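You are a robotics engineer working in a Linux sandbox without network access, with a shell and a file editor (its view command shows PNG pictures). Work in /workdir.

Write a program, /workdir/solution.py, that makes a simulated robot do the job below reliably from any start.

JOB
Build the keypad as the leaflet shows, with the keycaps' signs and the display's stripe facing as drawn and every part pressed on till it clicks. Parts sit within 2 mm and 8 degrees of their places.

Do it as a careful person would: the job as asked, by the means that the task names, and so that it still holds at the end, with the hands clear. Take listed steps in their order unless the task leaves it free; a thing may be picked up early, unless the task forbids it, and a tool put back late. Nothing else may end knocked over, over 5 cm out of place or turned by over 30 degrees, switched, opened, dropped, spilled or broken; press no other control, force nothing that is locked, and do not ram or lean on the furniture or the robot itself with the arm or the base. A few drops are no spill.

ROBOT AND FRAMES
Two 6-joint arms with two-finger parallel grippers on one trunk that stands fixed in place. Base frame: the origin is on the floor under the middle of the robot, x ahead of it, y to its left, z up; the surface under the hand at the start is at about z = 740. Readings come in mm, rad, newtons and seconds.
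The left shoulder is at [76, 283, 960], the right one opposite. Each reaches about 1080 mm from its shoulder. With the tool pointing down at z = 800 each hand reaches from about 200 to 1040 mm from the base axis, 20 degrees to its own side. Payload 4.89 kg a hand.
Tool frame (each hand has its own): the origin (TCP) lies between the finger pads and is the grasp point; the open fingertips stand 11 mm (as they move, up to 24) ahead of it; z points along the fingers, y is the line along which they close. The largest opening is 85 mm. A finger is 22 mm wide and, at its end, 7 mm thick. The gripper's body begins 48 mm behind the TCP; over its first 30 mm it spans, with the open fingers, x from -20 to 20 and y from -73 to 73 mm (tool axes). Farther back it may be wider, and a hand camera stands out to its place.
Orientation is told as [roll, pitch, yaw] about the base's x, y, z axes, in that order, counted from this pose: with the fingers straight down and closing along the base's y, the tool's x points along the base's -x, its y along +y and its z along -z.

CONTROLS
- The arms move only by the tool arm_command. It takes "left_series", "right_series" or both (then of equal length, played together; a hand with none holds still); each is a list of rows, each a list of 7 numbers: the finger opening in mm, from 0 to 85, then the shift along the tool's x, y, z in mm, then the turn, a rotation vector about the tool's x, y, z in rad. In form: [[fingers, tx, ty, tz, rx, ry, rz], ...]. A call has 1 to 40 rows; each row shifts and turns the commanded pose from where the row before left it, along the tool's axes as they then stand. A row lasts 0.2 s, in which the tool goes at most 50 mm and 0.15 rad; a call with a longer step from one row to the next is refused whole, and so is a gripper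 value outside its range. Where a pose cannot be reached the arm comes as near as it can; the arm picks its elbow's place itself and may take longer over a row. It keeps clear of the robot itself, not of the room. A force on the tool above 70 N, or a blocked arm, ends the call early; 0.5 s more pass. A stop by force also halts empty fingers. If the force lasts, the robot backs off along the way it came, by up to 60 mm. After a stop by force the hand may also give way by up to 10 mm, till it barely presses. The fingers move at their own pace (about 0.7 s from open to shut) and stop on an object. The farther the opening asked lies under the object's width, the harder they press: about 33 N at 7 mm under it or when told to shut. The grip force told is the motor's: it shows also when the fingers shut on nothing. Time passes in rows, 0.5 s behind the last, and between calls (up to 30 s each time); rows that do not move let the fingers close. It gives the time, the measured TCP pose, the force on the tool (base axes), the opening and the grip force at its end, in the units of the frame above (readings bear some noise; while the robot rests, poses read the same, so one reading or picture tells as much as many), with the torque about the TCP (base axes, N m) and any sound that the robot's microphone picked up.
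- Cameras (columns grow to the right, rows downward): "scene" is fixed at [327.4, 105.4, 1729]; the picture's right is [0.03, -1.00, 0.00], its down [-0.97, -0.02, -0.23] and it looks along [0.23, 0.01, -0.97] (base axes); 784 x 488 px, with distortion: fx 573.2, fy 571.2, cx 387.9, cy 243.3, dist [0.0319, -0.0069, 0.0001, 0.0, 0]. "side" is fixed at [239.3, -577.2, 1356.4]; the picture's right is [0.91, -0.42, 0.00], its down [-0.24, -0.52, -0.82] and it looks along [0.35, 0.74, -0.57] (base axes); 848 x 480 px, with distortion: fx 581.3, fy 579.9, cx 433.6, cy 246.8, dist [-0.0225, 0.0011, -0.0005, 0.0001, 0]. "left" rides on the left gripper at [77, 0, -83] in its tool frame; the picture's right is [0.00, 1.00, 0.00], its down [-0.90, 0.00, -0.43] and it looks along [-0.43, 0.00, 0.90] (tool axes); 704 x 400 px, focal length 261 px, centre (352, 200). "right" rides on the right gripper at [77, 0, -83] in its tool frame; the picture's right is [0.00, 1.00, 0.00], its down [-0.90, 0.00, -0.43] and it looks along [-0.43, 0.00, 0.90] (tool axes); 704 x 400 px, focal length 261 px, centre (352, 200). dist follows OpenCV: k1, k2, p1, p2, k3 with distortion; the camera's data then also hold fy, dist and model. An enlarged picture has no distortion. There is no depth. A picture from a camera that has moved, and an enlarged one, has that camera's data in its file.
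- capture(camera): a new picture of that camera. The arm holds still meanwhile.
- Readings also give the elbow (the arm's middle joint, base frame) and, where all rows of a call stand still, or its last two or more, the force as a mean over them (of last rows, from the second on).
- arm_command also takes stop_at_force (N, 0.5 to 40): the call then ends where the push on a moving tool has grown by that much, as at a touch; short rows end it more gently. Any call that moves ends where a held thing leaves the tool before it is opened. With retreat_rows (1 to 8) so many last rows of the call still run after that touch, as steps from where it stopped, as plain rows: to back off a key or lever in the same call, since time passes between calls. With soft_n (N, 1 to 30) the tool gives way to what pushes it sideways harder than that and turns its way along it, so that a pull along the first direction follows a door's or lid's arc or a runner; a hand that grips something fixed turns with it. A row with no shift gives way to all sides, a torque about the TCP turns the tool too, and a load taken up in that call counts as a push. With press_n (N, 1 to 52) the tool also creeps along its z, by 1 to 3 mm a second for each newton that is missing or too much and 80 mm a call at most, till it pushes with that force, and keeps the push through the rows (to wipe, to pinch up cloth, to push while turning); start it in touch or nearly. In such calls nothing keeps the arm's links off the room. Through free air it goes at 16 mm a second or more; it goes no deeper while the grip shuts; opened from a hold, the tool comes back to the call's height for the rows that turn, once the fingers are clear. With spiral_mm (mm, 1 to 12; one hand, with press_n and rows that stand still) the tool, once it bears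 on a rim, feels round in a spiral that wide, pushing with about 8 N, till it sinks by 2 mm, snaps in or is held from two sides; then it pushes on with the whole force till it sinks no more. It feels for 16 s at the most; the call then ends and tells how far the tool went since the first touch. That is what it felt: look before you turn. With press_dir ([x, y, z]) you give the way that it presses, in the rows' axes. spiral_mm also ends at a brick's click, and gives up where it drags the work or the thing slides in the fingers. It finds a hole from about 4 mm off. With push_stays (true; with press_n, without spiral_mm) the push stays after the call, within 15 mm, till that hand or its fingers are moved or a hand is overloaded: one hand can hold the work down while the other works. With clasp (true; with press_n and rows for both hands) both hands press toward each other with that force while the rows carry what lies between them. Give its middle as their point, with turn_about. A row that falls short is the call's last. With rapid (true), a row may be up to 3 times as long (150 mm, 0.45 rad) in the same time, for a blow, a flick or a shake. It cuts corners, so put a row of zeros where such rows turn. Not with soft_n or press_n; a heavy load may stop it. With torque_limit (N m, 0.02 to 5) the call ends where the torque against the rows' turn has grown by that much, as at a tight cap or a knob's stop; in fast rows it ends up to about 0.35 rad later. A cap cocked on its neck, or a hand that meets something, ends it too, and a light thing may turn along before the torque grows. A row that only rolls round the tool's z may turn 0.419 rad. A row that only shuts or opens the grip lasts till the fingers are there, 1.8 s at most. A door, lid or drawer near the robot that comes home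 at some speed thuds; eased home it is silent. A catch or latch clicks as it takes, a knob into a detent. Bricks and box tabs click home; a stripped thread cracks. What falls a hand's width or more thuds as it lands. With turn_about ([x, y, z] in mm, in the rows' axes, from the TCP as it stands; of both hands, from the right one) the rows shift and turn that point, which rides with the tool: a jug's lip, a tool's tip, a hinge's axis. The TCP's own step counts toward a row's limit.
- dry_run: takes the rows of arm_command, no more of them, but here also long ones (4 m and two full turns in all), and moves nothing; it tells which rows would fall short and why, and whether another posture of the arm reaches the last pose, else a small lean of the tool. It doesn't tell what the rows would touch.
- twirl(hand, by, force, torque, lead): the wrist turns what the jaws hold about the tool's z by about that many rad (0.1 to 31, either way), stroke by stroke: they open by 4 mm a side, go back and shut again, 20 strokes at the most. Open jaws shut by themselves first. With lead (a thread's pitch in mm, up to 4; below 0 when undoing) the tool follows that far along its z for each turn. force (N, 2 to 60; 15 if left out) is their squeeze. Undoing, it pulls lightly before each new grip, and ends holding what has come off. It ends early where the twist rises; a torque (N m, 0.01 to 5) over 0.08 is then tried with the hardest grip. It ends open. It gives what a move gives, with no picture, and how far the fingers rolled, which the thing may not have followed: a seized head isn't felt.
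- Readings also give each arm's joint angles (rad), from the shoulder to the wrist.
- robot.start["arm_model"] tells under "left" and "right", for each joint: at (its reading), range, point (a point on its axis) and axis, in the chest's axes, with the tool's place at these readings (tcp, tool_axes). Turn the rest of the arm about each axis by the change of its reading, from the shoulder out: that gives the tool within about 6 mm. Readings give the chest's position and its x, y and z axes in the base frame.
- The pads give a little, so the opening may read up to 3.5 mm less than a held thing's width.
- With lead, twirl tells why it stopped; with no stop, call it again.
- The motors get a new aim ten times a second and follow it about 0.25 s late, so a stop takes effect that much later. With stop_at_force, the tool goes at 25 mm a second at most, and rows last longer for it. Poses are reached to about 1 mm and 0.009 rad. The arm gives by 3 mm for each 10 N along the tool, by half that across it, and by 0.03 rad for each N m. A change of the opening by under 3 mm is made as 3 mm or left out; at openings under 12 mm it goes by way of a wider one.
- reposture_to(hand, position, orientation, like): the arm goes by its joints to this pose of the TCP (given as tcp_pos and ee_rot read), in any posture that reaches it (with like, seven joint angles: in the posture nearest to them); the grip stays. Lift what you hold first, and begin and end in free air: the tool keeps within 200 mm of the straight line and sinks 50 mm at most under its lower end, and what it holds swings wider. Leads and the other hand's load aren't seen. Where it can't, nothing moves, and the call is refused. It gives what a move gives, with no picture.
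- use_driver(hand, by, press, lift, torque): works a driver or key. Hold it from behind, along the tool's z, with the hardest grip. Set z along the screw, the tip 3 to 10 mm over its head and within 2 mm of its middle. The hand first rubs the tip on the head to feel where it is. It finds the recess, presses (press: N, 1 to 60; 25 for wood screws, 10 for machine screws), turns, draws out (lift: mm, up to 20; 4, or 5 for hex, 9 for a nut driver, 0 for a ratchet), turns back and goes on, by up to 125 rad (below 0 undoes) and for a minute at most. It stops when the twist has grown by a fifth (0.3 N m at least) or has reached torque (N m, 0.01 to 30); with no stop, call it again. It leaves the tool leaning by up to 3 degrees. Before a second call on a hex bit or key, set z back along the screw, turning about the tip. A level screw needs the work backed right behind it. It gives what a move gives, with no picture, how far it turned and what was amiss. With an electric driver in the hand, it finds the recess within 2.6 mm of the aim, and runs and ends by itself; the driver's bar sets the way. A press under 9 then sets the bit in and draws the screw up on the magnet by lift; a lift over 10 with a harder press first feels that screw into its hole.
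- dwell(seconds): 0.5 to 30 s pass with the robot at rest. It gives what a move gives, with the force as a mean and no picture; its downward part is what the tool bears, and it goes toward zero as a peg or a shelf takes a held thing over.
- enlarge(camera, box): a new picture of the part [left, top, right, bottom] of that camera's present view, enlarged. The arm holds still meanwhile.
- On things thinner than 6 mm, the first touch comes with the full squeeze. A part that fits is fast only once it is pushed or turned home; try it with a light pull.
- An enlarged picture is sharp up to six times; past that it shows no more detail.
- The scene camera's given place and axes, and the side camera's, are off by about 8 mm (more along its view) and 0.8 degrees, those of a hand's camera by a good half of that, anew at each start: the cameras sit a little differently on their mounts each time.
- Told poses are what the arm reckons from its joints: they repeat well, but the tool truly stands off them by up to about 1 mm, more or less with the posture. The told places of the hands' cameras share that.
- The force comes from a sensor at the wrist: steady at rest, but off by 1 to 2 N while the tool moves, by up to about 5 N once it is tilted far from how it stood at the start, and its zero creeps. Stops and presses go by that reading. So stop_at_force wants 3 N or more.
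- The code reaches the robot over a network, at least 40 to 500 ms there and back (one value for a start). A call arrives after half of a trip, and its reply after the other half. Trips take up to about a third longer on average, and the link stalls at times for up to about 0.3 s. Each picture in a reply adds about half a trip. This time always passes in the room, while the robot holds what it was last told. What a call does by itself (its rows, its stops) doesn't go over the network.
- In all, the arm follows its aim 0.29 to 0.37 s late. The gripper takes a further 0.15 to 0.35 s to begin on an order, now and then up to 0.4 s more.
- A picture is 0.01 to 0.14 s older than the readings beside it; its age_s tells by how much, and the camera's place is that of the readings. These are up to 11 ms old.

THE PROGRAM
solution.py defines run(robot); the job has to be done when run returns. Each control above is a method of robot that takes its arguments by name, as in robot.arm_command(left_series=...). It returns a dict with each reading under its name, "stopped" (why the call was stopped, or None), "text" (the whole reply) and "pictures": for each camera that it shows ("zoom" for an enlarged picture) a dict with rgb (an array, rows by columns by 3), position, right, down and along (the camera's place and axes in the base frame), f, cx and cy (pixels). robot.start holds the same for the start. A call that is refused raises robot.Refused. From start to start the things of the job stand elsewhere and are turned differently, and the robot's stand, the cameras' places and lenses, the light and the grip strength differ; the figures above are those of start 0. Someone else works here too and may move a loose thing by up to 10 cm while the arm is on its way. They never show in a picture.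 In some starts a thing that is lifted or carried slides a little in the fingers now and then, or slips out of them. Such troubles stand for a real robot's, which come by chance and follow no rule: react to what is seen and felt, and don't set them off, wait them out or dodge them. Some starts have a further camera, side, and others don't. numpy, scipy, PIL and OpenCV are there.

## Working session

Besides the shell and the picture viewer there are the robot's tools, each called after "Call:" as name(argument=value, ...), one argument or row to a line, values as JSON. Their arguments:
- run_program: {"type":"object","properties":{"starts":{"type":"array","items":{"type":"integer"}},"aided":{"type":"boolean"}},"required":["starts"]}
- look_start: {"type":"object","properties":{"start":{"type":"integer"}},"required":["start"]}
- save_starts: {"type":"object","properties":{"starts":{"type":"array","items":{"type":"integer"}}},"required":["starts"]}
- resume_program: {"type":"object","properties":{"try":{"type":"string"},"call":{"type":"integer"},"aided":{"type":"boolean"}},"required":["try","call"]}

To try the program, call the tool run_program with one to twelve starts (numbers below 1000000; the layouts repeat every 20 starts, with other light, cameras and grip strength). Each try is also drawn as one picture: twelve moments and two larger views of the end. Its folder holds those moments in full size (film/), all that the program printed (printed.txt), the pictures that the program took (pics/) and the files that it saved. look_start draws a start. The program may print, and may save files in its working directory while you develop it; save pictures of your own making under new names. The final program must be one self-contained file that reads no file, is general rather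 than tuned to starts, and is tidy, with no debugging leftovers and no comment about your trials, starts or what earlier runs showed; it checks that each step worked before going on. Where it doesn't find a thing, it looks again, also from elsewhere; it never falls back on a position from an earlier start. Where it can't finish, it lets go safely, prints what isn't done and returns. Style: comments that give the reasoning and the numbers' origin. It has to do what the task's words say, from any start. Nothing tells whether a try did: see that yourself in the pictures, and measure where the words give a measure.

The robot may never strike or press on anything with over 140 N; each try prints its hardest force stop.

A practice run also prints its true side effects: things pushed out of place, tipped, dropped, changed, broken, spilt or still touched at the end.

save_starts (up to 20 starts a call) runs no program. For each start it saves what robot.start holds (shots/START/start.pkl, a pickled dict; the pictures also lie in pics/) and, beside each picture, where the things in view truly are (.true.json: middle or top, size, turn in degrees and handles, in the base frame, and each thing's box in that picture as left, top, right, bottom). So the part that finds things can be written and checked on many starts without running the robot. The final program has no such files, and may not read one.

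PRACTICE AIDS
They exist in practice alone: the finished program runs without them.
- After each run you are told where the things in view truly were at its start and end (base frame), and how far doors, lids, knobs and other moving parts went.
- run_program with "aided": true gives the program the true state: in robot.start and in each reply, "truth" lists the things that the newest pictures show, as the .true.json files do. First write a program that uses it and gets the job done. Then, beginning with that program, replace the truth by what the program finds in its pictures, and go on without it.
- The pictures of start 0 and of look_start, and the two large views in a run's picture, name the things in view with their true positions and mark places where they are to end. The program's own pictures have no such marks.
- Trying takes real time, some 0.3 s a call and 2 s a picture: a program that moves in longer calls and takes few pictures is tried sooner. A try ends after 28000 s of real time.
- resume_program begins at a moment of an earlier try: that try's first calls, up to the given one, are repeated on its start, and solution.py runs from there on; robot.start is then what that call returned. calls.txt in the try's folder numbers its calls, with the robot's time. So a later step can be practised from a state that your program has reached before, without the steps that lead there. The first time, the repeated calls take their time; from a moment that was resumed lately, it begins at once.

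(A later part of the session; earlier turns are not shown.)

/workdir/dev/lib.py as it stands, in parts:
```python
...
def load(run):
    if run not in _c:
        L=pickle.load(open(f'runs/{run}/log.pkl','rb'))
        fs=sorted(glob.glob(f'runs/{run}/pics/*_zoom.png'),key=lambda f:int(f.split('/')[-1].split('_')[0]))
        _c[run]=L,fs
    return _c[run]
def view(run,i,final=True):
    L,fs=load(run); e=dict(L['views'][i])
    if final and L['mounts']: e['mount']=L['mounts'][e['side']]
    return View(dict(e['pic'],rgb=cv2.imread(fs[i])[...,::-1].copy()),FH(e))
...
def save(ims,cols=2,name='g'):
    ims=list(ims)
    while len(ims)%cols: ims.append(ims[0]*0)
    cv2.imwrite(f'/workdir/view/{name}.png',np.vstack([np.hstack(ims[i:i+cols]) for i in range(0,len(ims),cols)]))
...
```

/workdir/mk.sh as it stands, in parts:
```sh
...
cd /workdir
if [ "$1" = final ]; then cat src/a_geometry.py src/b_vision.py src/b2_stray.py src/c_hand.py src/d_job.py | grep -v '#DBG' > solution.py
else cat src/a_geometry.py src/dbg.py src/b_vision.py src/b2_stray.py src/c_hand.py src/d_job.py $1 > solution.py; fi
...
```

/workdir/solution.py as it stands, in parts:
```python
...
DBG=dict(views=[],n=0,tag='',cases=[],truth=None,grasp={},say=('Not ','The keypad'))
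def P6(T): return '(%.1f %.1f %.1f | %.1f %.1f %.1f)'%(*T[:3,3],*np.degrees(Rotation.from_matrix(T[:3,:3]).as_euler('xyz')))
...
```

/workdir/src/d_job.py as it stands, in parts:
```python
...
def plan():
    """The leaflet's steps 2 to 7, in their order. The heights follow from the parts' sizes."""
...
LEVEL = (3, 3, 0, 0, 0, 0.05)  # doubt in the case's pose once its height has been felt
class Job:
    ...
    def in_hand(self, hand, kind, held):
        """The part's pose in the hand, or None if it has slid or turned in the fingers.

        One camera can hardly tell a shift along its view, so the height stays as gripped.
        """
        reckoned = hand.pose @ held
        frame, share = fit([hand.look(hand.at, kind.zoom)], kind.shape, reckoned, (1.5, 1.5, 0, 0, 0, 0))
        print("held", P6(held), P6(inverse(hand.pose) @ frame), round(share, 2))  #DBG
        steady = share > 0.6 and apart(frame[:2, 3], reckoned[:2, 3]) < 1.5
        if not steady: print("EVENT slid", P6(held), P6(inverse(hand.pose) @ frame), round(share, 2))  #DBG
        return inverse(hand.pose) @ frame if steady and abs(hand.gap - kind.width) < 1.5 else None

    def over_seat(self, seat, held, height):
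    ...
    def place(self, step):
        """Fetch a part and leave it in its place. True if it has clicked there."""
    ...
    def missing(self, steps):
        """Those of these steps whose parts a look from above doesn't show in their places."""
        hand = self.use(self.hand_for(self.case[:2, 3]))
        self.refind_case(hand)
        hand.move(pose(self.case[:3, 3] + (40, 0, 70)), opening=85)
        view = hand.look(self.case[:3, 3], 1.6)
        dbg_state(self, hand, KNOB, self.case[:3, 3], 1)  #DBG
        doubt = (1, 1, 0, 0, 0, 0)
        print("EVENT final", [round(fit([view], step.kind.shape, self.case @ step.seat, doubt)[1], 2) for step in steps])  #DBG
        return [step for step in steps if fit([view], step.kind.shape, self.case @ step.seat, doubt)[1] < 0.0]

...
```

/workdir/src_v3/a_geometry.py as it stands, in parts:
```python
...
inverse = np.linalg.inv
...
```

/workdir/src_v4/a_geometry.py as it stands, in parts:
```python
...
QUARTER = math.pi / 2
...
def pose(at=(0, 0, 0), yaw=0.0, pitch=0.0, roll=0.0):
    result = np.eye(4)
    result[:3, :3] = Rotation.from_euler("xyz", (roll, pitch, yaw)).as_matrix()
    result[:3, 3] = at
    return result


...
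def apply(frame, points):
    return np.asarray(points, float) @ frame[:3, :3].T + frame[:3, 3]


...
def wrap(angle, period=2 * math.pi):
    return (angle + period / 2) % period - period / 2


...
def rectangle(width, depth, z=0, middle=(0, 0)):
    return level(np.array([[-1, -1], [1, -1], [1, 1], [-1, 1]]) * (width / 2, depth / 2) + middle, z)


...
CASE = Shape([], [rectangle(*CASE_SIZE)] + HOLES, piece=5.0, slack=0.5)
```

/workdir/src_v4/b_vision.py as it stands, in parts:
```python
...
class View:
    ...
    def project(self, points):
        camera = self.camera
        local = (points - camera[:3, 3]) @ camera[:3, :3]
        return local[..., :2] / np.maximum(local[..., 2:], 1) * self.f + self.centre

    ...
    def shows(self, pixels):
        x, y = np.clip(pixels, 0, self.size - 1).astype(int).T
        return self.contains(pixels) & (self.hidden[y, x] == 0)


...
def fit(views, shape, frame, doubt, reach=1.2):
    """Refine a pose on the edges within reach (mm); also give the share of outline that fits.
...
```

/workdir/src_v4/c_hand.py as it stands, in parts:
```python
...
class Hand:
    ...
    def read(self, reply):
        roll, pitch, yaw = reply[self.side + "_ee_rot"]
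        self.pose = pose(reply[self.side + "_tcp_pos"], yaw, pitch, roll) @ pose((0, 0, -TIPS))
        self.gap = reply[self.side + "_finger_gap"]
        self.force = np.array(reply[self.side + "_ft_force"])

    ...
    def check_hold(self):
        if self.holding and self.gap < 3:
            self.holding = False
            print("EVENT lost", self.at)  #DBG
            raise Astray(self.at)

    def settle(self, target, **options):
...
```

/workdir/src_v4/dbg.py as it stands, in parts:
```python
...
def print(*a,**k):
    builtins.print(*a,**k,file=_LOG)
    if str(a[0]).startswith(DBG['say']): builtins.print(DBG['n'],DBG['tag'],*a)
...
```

Call:
run_program(
  starts=[17,18,19],
)

```text
start 17: the program ran to its end; ended at 888 s after 596 calls; force stops 0; side effects: none; picture: runs/027_start17/film.png
truly, at the start (base frame, mm): keypad case middle [457.0, 156.0, 756.0], turned 78.0 degrees; key switch middle [573.0, 278.0, 748.0], turned -141.0 degrees; key switch middle [656.0, 194.0, 748.0], turned 133.0 degrees; key switch middle [707.0, 50.0, 748.0], turned -101.0 degrees; key switch middle [353.0, 6.0, 748.0], turned 54.0 degrees; key switch middle [593.0, 209.0, 748.0], turned -36.0 degrees; key switch middle [533.0, 285.0, 748.0], turned -39.0 degrees; key switch middle [613.0, -15.0, 748.0], turned 175.0 degrees; key switch middle [693.0, 121.0, 748.0], turned 155.0 degrees; red keycap middle [411.0, -230.0, 745.0], turned 107.0 degrees; yellow keycap middle [563.0, -390.0, 745.0], turned -97.0 degrees; white keycap middle [617.0, -165.0, 745.0], turned -120.0 degrees; purple keycap middle [408.0, -128.0, 745.0], turned 59.0 degrees; blue keycap middle [604.0, -74.0, 745.0], turned -41.0 degrees; orange keycap middle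 [556.0, -237.0, 745.0], turned -44.0 degrees; green keycap middle [495.0, -295.0, 745.0], turned 85.0 degrees
truly, at the end (base frame, mm): keypad case middle [446.0, 147.0, 756.0], turned 77.0 degrees; key switch middle [478.0, 126.0, 763.0], turned 77.0 degrees; key switch middle [485.0, 152.0, 763.0], turned 76.0 degrees; key switch middle [457.0, 158.0, 763.0], turned -13.0 degrees; key switch middle [445.0, 106.0, 763.0], turned 77.0 degrees; key switch middle [464.0, 185.0, 763.0], turned -104.0 degrees; key switch middle [472.0, 99.0, 763.0], turned -103.0 degrees; key switch middle [451.0, 132.0, 763.0], turned -104.0 degrees; key switch middle [491.0, 178.0, 763.0], turned 76.0 degrees; red keycap middle [445.0, 106.0, 771.0], turned 166.0 degrees; yellow keycap middle [451.0, 132.0, 771.0], turned 77.0 degrees; white keycap middle [457.0, 158.0, 771.0], turned 167.0 degrees; purple keycap middle [464.0, 185.0, 771.0], turned 76.0 degrees; blue keycap middle [472.0, 99.0, 771.0], turned 76.0 degrees; orange keycap middle [478.0, 126.0, 771.0], turned 77.0 degrees; green keycap middle [485.0, 152.0, 771.0], turned 77.0 degrees
594 right knob The keypad is built.

start 18: the program ran to its end; ended at 918 s after 626 calls; force stops 0; side effects: none; picture: runs/027_start18/film.png
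truly, at the start (base frame, mm): keypad case middle [612.0, -26.0, 756.0], turned -88.0 degrees; key switch middle [518.0, 167.0, 748.0], turned 17.0 degrees; key switch middle [528.0, 98.0, 748.0], turned -120.0 degrees; key switch middle [623.0, 198.0, 748.0], turned -169.0 degrees; key switch middle [567.0, 174.0, 748.0], turned 19.0 degrees; key switch middle [572.0, 94.0, 748.0], turned -118.0 degrees; key switch middle [448.0, 38.0, 748.0], turned -83.0 degrees; key switch middle [566.0, -191.0, 748.0], turned 125.0 degrees; key switch middle [483.0, -74.0, 748.0], turned -31.0 degrees; red keycap middle [519.0, -135.0, 745.0], turned -60.0 degrees; yellow keycap middle [611.0, -329.0, 745.0], turned -172.0 degrees; white keycap middle [618.0, -284.0, 745.0], turned -160.0 degrees; purple keycap middle [730.0, -66.0, 745.0], turned 80.0 degrees; blue keycap middle [450.0, -32.0, 745.0], turned 136.0 degrees; orange keycap middle [738.0, -378.0, 745.0], turned -74.0 degrees; green keycap middle [482.0, -331.0, 745.0], turned 96.0 degrees
truly, at the end (base frame, mm): keypad case middle [606.0, -25.0, 756.0], turned -89.0 degrees; key switch middle [570.0, -40.0, 763.0], turned -89.0 degrees; key switch middle [569.0, 14.0, 763.0], turned -179.0 degrees; key switch middle [571.0, -67.0, 763.0], turned 92.0 degrees; key switch middle [570.0, -13.0, 763.0], turned -89.0 degrees; key switch middle [599.0, -66.0, 763.0], turned -179.0 degrees; key switch middle [598.0, -39.0, 763.0], turned 1.0 degrees; key switch middle [598.0, -12.0, 763.0], turned -179.0 degrees; key switch middle [597.0, 15.0, 763.0], turned 1.0 degrees; red keycap middle [597.0, 15.0, 771.0], turned 1.0 degrees; yellow keycap middle [598.0, -12.0, 771.0], turned -88.0 degrees; white keycap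 middle [598.0, -39.0, 771.0], turned 1.0 degrees; purple keycap middle [599.0, -66.0, 771.0], turned 91.0 degrees; blue keycap middle [569.0, 14.0, 771.0], turned -88.0 degrees; orange keycap middle [570.0, -13.0, 771.0], turned -89.0 degrees; green keycap middle [570.0, -40.0, 771.0], turned -89.0 degrees
624 right knob The keypad is built.

start 19: the program ran to its end; ended at 805 s after 600 calls; force stops 0; side effects: none; picture: runs/027_start19/film.png
truly, at the start (base frame, mm): keypad case middle [680.0, -17.0, 756.0], turned -87.0 degrees; key switch middle [766.0, 75.0, 748.0], turned 147.0 degrees; key switch middle [513.0, 75.0, 748.0], turned -5.0 degrees; key switch middle [598.0, 250.0, 748.0], turned 39.0 degrees; key switch middle [657.0, 303.0, 748.0], turned -126.0 degrees; key switch middle [523.0, -21.0, 748.0], turned 163.0 degrees; key switch middle [623.0, 118.0, 748.0], turned -132.0 degrees; key switch middle [447.0, 151.0, 748.0], turned 100.0 degrees; key switch middle [723.0, 218.0, 748.0], turned 128.0 degrees; red keycap middle [578.0, 5.0, 745.0], turned 125.0 degrees; yellow keycap middle [778.0, -115.0, 745.0], turned -65.0 degrees; white keycap middle [576.0, 116.0, 745.0], turned 55.0 degrees; purple keycap middle [494.0, 129.0, 745.0], turned -42.0 degrees; blue keycap middle [701.0, -197.0, 745.0], turned 9.0 degrees; orange keycap middle [626.0, -254.0, 745.0], turned -1.0 degrees; green keycap middle [557.0, 73.0, 745.0], turned 81.0 degrees
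truly, at the end (base frame, mm): keypad case middle [678.0, -17.0, 756.0], turned -87.0 degrees; key switch middle [669.0, -4.0, 763.0], turned 93.0 degrees; key switch middle [672.0, -58.0, 763.0], turned -86.0 degrees; key switch middle [641.0, -6.0, 763.0], turned -87.0 degrees; key switch middle [644.0, -60.0, 763.0], turned -177.0 degrees; key switch middle [668.0, 23.0, 763.0], turned -176.0 degrees; key switch middle [671.0, -31.0, 763.0], turned -176.0 degrees; key switch middle [643.0, -33.0, 763.0], turned 4.0 degrees; key switch middle [640.0, 21.0, 763.0], turned 3.0 degrees; red keycap middle [668.0, 23.0, 771.0], turned 94.0 degrees; yellow keycap middle [669.0, -4.0, 771.0], turned -87.0 degrees; white keycap middle [671.0, -31.0, 771.0], turned -87.0 degrees; purple keycap middle [672.0, -58.0, 771.0], turned -87.0 degrees; blue keycap middle [640.0, 21.0, 771.0], turned -86.0 degrees; orange keycap middle [641.0, -6.0, 771.0], turned -86.0 degrees; green keycap middle [643.0, -33.0, 771.0], turned -87.0 degrees
598 right knob The keypad is built.
```

```bash
cd /workdir && for r in 17 18 19; do echo "## $r"; grep -E "EVENT" runs/027_start$r/log.txt | cut -c1-150; done; ls runs/027_start17/pics | tail -3
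```

```text
## 17
EVENT case moved True
EVENT lost inject
EVENT examined [436.  136.  770.1] (434.9 136.7 769.1 | -0.0 41.3 -13.5) 0.81 0.86
EVENT snatch (432.3 137.3 768.7 | -0.0 14.3 -13.5) 2.2 [ 14.32 -17.5    0.5   -2.5   -1.     0.42   2.43  -0.59  10.  ]
EVENT put down (440.0 20.0 739.5 | 0.0 -17.5 -90.0) 9.9 5.6
EVENT examined [440.   20.  747.5] (440.9 19.4 744.7 | -0.1 -0.4 180.0) 0.95 1.03
EVENT lost inject
EVENT examined [424.  156.  770.1] (441.6 159.2 764.4 | 0.3 -0.1 -12.3) 0.7 0.6
EVENT snatch (433.8 160.9 767.6 | 0.4 28.6 -12.2) 5.8 [28.65 28.7   0.   -8.5  -1.    0.17  0.96 -2.12 10.  ]
EVENT put down (460.0 280.0 739.5 | -0.0 28.5 -90.0) 8.8 8.8
EVENT examined [460.  272.  747.5] (459.8 272.0 744.6 | -0.5 0.9 -0.4) 0.91 0.87
EVENT case moved True
EVENT final [np.float64(0.83), np.float64(1.0), np.float64(0.89), np.float64(1.0), np.float64(1.0), np.float64(0.96), np.float64(0.91), np.float64(1.0
## 18
EVENT case moved True
EVENT lost inject
EVENT examined [616.   -8.  769.8] (616.0 -10.9 761.5 | 178.2 4.3 94.3) 0.45 0.71
EVENT snatch (624.5 -9.9 765.6 | -4.7 -25.7 6.4) 21.2 [-25.78  64.04   4.     9.5    0.     0.19   0.26  10.43  10.  ]
EVENT put down (600.0 -160.0 739.2 | 0.0 64.1 -90.0) 11.1 9.9
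EVENT examined [ 604.  -160.   747.2] (603.0 -159.5 747.8 | -173.0 89.6 95.2) 0.84 0.66
EVENT snatch (602.8 -165.0 741.8 | 0.1 0.0 88.1) 1.5 [ 0.   65.    1.33 -5.5  -6.    0.65  2.61 -0.01 10.  ]
EVENT put down (600.0 -160.0 739.2 | -0.0 65.0 -90.0) 2.6 10.8
EVENT examined [ 600.  -172.   747.2] (600.8 -171.4 744.4 | -0.8 0.1 0.0) 0.83 0.92
EVENT lost inject
EVENT examined [616.  -32.  769.8] (616.1 -32.8 764.2 | -0.7 1.6 2.0) 0.6 0.76
EVENT snatch (623.7 -32.5 766.8 | -0.8 -25.8 2.4) 5.7 [-25.78 -17.5    0.52   8.    -1.     0.19   1.09  -3.8   10.  ]
EVENT put down (620.0 -160.0 739.2 | 0.0 -17.5 -90.0) 8.6 8.7
EVENT examined [ 620.  -152.   747.2] (619.5 -152.7 744.3 | -0.7 0.2 0.8) 0.88 0.76
EVENT final [np.float64(0.94), np.float64(1.0), np.float64(0.93), np.float64(0.95), np.float64(1.0), np.float64(1.0), np.float64(0.7), np.float64(0.83
## 19
EVENT lost inject
EVENT examined [688.   -4.  770.7] (688.3 -2.8 765.3 | 0.5 0.2 1.7) 0.73 0.74
EVENT snatch (692.9 -2.6 767.5 | 0.5 -14.3 1.6) 5.2 [-14.32 -14.53   0.     5.     1.     0.16   1.13  -3.66  10.  ]
EVENT put down (560.0 0.0 740.1 | -0.0 -14.6 -90.0) 8.2 8.1
EVENT examined [560.    4.  748.1] (560.5 4.0 744.8 | 0.6 -0.9 1.6) 0.88 0.91
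EVENT lost inject
EVENT examined [688.  -20.  769.9] (690.2 -22.6 769.0 | -38.9 -0.3 97.6) 0.73 0.75
EVENT snatch (699.0 -21.4 770.4 | 0.4 -35.0 7.4) 3.0 [-35.     3.89   0.     8.    -4.     0.44   1.86   1.08  10.  ]
EVENT put down (560.0 -20.0 739.3 | 0.0 4.0 -90.0) 11.2 1.0
EVENT examined [560.  -12.  747.3] (559.8 -11.3 744.3 | -0.2 0.9 -0.7) 0.98 0.8
EVENT final [np.float64(0.96), np.float64(1.0), np.float64(0.76), np.float64(0.84), np.float64(1.0), np.float64(1.0), np.float64(0.93), np.float64(0.8
648_zoom.png
650_zoom.json
650_zoom.png
```

```bash
cd /workdir && cat dev/lib.py | head -50; python3 - <<'E'
from PIL import Image
import glob
ims=[Image.open(sorted(glob.glob(f'/workdir/runs/027_start{r}/pics/*_zoom.png'))[-1]) for r in (17,18,19)]
W=sum(i.width for i in ims[:2]);o=Image.new('RGB',(W,ims[0].height*2))
for k,i in enumerate(ims): o.paste(i,((k%2)*i.width,(k//2)*i.height))
o.save('/workdir/view/g.png'); print(o.size)
E
```

```text
import sys,glob,pickle,os
sys.path.insert(0,'/workdir')
os.chdir('/workdir')
from solution import *
import builtins; print=builtins.print
class FH:
    def __init__(s,e): s.pose=e['pose']; s.gap=e['gap']; s.mount=e['mount']; s.side=e['side']; s.plate_z=759.5; s.calibrated=True
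    fingers=Hand.fingers
_c={}
def load(run):
    if run not in _c:
        L=pickle.load(open(f'runs/{run}/log.pkl','rb'))
        fs=sorted(glob.glob(f'runs/{run}/pics/*_zoom.png'),key=lambda f:int(f.split('/')[-1].split('_')[0]))
        _c[run]=L,fs
    return _c[run]
def view(run,i,final=True):
    L,fs=load(run); e=dict(L['views'][i])
    if final and L['mounts']: e['mount']=L['mounts'][e['side']]
    return View(dict(e['pic'],rgb=cv2.imread(fs[i])[...,::-1].copy()),FH(e))
def draw(v,shape,frame,k=2,gain=1.0,crop=None,img=None,col=(0,255,0)):
    im=cv2.resize(np.clip(v.rgb[...,::-1]*gain,0,255).astype('u1'),None,fx=k,fy=k,interpolation=cv2.INTER_CUBIC) if img is None else img
    if shape is not None:
        a,b=outline(v,shape,frame)
        for p,q in zip(v.project(apply(frame,a)),v.project(apply(frame,b))):
            cv2.line(im,tuple(((p+.5)*k*16-8).astype(int)),tuple(((q+.5)*k*16-8).astype(int)),col,1,cv2.LINE_AA,4)
    if crop:
        c=(v.project(apply(frame,(0,0,7)))*k).astype(int); im=cv2.getRectSubPix(im,crop,tuple(map(float,c)))
    return im
def save(ims,cols=2,name='g'):
    ims=list(ims)
    while len(ims)%cols: ims.append(ims[0]*0)
    cv2.imwrite(f'/workdir/view/{name}.png',np.vstack([np.hstack(ims[i:i+cols]) for i in range(0,len(ims),cols)]))
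def T(x,y,z,yaw=0): return pose((x,y,z),math.radians(yaw))
(1408, 800)
```

View /workdir/view/g.png

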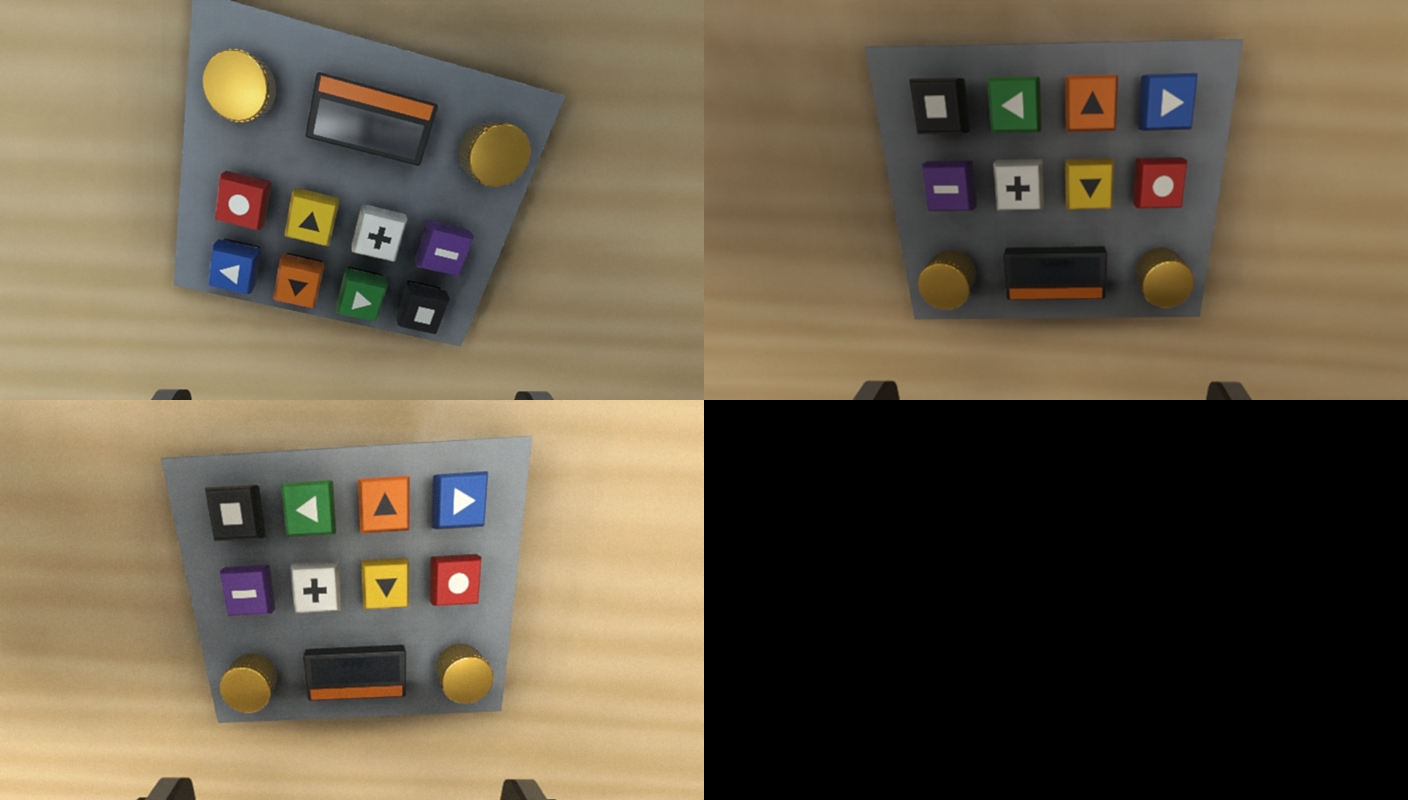

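```bash
cd /workdir && cat > dev/t24.py <<'E'
exec(open('/workdir/dev/lib.py').read())
steps=plan(); doubt=(1,1,0,0,0,0)
for r in (17,18,19):
    run=f'027_start{r}'; L,_=load(run); c=L['cases'][-1]; v=view(run,c['views'][0])
    case,sh=fit([v],CASE,c['case'],LEVEL,2.5)
    print(r,'ok  ',[round(float(fit([v],s.kind.shape,c['case']@s.seat,doubt)[1]),2) for s in steps[8:]])
    print(r,'ok2 ',[round(float(fit([v],s.kind.shape,case@s.seat,doubt)[1]),2) for s in steps[8:]])
    print(r,'turn',[max([round(float(fit([v],s.kind.shape,case@s.seat@pose(yaw=k*QUARTER),doubt)[1]),2) for k in (1,2,3) if s.kind.period and abs(wrap(k*QUARTER,s.kind.period))>.1] or [0]) for s in steps[8:]])
ab=[];pr=[]
for run in sorted(glob.glob('runs/02[3457]*')):
    run=run[5:]
    try: L,_=load(run)
    except Exception: continue
    for c in L['cases']:
        if c['done']<8 or len(c['views'])<4: continue
        v=view(run,c['views'][3])
        if not v.shows(v.project(apply(c['case'],rectangle(110,90)))).all(): continue
        for n,s in enumerate(steps[8:],8):
            (pr if n<c['done'] else ab).append((round(float(fit([v],s.kind.shape,c['case']@s.seat,doubt)[1]),2),s.label,run))
print(len(ab),sorted(ab)[-8:]); print(len(pr),sorted(pr)[:10])
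E
python3 dev/t24.py
```

```text
17 ok   [0.83, 1.0, 0.89, 1.0, 1.0, 0.96, 0.91, 1.0, 0.89, 0.79, 0.76]
17 ok2  [0.83, 1.0, 0.89, 1.0, 1.0, 0.96, 0.91, 1.0, 0.89, 0.82, 0.76]
17 turn [0.57, 0, 0.72, 0, 0.83, 0.81, 0.77, 0.86, 0, 0, 0]
18 ok   [0.94, 1.0, 0.93, 0.95, 1.0, 1.0, 0.7, 0.83, 0.81, 0.74, 0.82]
18 ok2  [0.94, 1.0, 0.93, 0.95, 1.0, 1.0, 0.7, 0.83, 0.81, 0.74, 0.82]
18 turn [0.54, 0, 0.76, 0, 0.83, 0.81, 0.5, 0.67, 0, 0, 0]
19 ok   [0.96, 1.0, 0.76, 0.84, 1.0, 1.0, 0.93, 0.85, 0.94, 0.79, 0.85]
19 ok2  [0.97, 1.0, 0.76, 0.84, 1.0, 1.0, 0.93, 0.85, 0.94, 0.79, 0.85]
19 turn [0.58, 0, 0.67, 0, 0.81, 0.85, 0.78, 0.67, 0, 0, 0]
6 [(0.0, 'left knob', '025_start11'), (0.0, 'right knob', '025_start11'), (0.24, 'green keycap', '025_start11'), (0.28, 'orange keycap', '025_start11'), (0.31, 'black keycap', '025_start11'), (0.37, 'blue keycap', '025_start11')]
5 [(0.81, 'purple keycap', '025_start11'), (0.85, 'display', '025_start11'), (0.89, 'white keycap', '025_start11'), (1.0, 'red keycap', '025_start11'), (1.0, 'yellow keycap', '025_start11')]
```

```bash
cd /workdir && python3 - <<'E'
p='src/d_job.py'; s=open(p).read()
s=s.replace('''        """Those of these steps whose parts a look from above doesn't show in their places."""
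''','''        """Those of these steps whose parts a look from above doesn't show in their places.

        A part's outline fits by 0.7 or more where it sits, and by under 0.4 on the bare place.
        """
''')
s=s.replace("doubt)[1] < 0.0]","doubt)[1] < 0.5]")
s=s.replace('''        if not steady: print("EVENT slid", P6(held), P6(inverse(hand.pose) @ frame), round(share, 2))  #DBG
        return inverse(hand.pose) @ frame if steady and abs(hand.gap - kind.width) < 1.5 else None
''','''        if steady and abs(hand.gap - kind.width) < 1.5:
            return inverse(hand.pose) @ frame
        print("EVENT slid", P6(held), P6(inverse(hand.pose) @ frame), round(share, 2))  #DBG
        print(f"The {kind.name} no longer sits as it was gripped; it will be taken anew.")
        return None
''')
open(p,'w').write(s)
p='src/c_hand.py'; s=open(p).read()
s=s.replace('''            print("EVENT lost", self.at)  #DBG
''','''            print("EVENT lost", self.at)  #DBG
            print(f"A part has slipped out of the {self.side} hand; it will be looked for.")
''')
open(p,'w').write(s)
E
./mk.sh final; wc -l solution.py; awk 'length>110{print FILENAME": "FNR": "length}' solution.py; grep -n -i -E "dbg|P6\(|trial|start [0-9]|print\(|open\(" solution.py; python3 -m pyflakes solution.py 2>&1 | head; cp -r src src_v5
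cat > dev/fin.py <<'E'
import sys,glob,re
from PIL import Image,ImageDraw
runs=sorted(glob.glob(f'/workdir/runs/{sys.argv[1]}*'),key=lambda r:int(r.split('start')[-1]))
ims=[]
for r in runs:
    f=sorted(glob.glob(r+'/pics/*_zoom.png'),key=lambda f:int(f.split('/')[-1].split('_')[0]))[-1]
    im=Image.open(f).crop((132,0,592,400)).resize((368,320)); ImageDraw.Draw(im).text((4,4),r.split('/')[-1],fill=(255,0,0)); ims.append(im)
o=Image.new('RGB',(368*4,320*((len(ims)+3)//4)))
for k,i in enumerate(ims): o.paste(i,((k%4)*368,(k//4)*320))
o.save('/workdir/view/g.png')
E
```

```text
1566 solution.py
363:        trial = nudged(start, change)
364:        return np.concatenate([each.misses(trial) for each in edges] + [values / doubt[free]])
844:            print(f"A part has slipped out of the {self.side} hand; it will be looked for.")
1114:            values = least_squares(lambda trial: np.concatenate(misses(trial)), values, x_scale="jac",
1418:        print(f"The {kind.name} no longer sits as it was gripped; it will be taken anew.")
1561:        print("The keypad is built.")
1564:        print(f"Not done: {', '.join(left)}. Stopped at the first of these: {trouble}.")
python3.13: No module named pyflakes
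```

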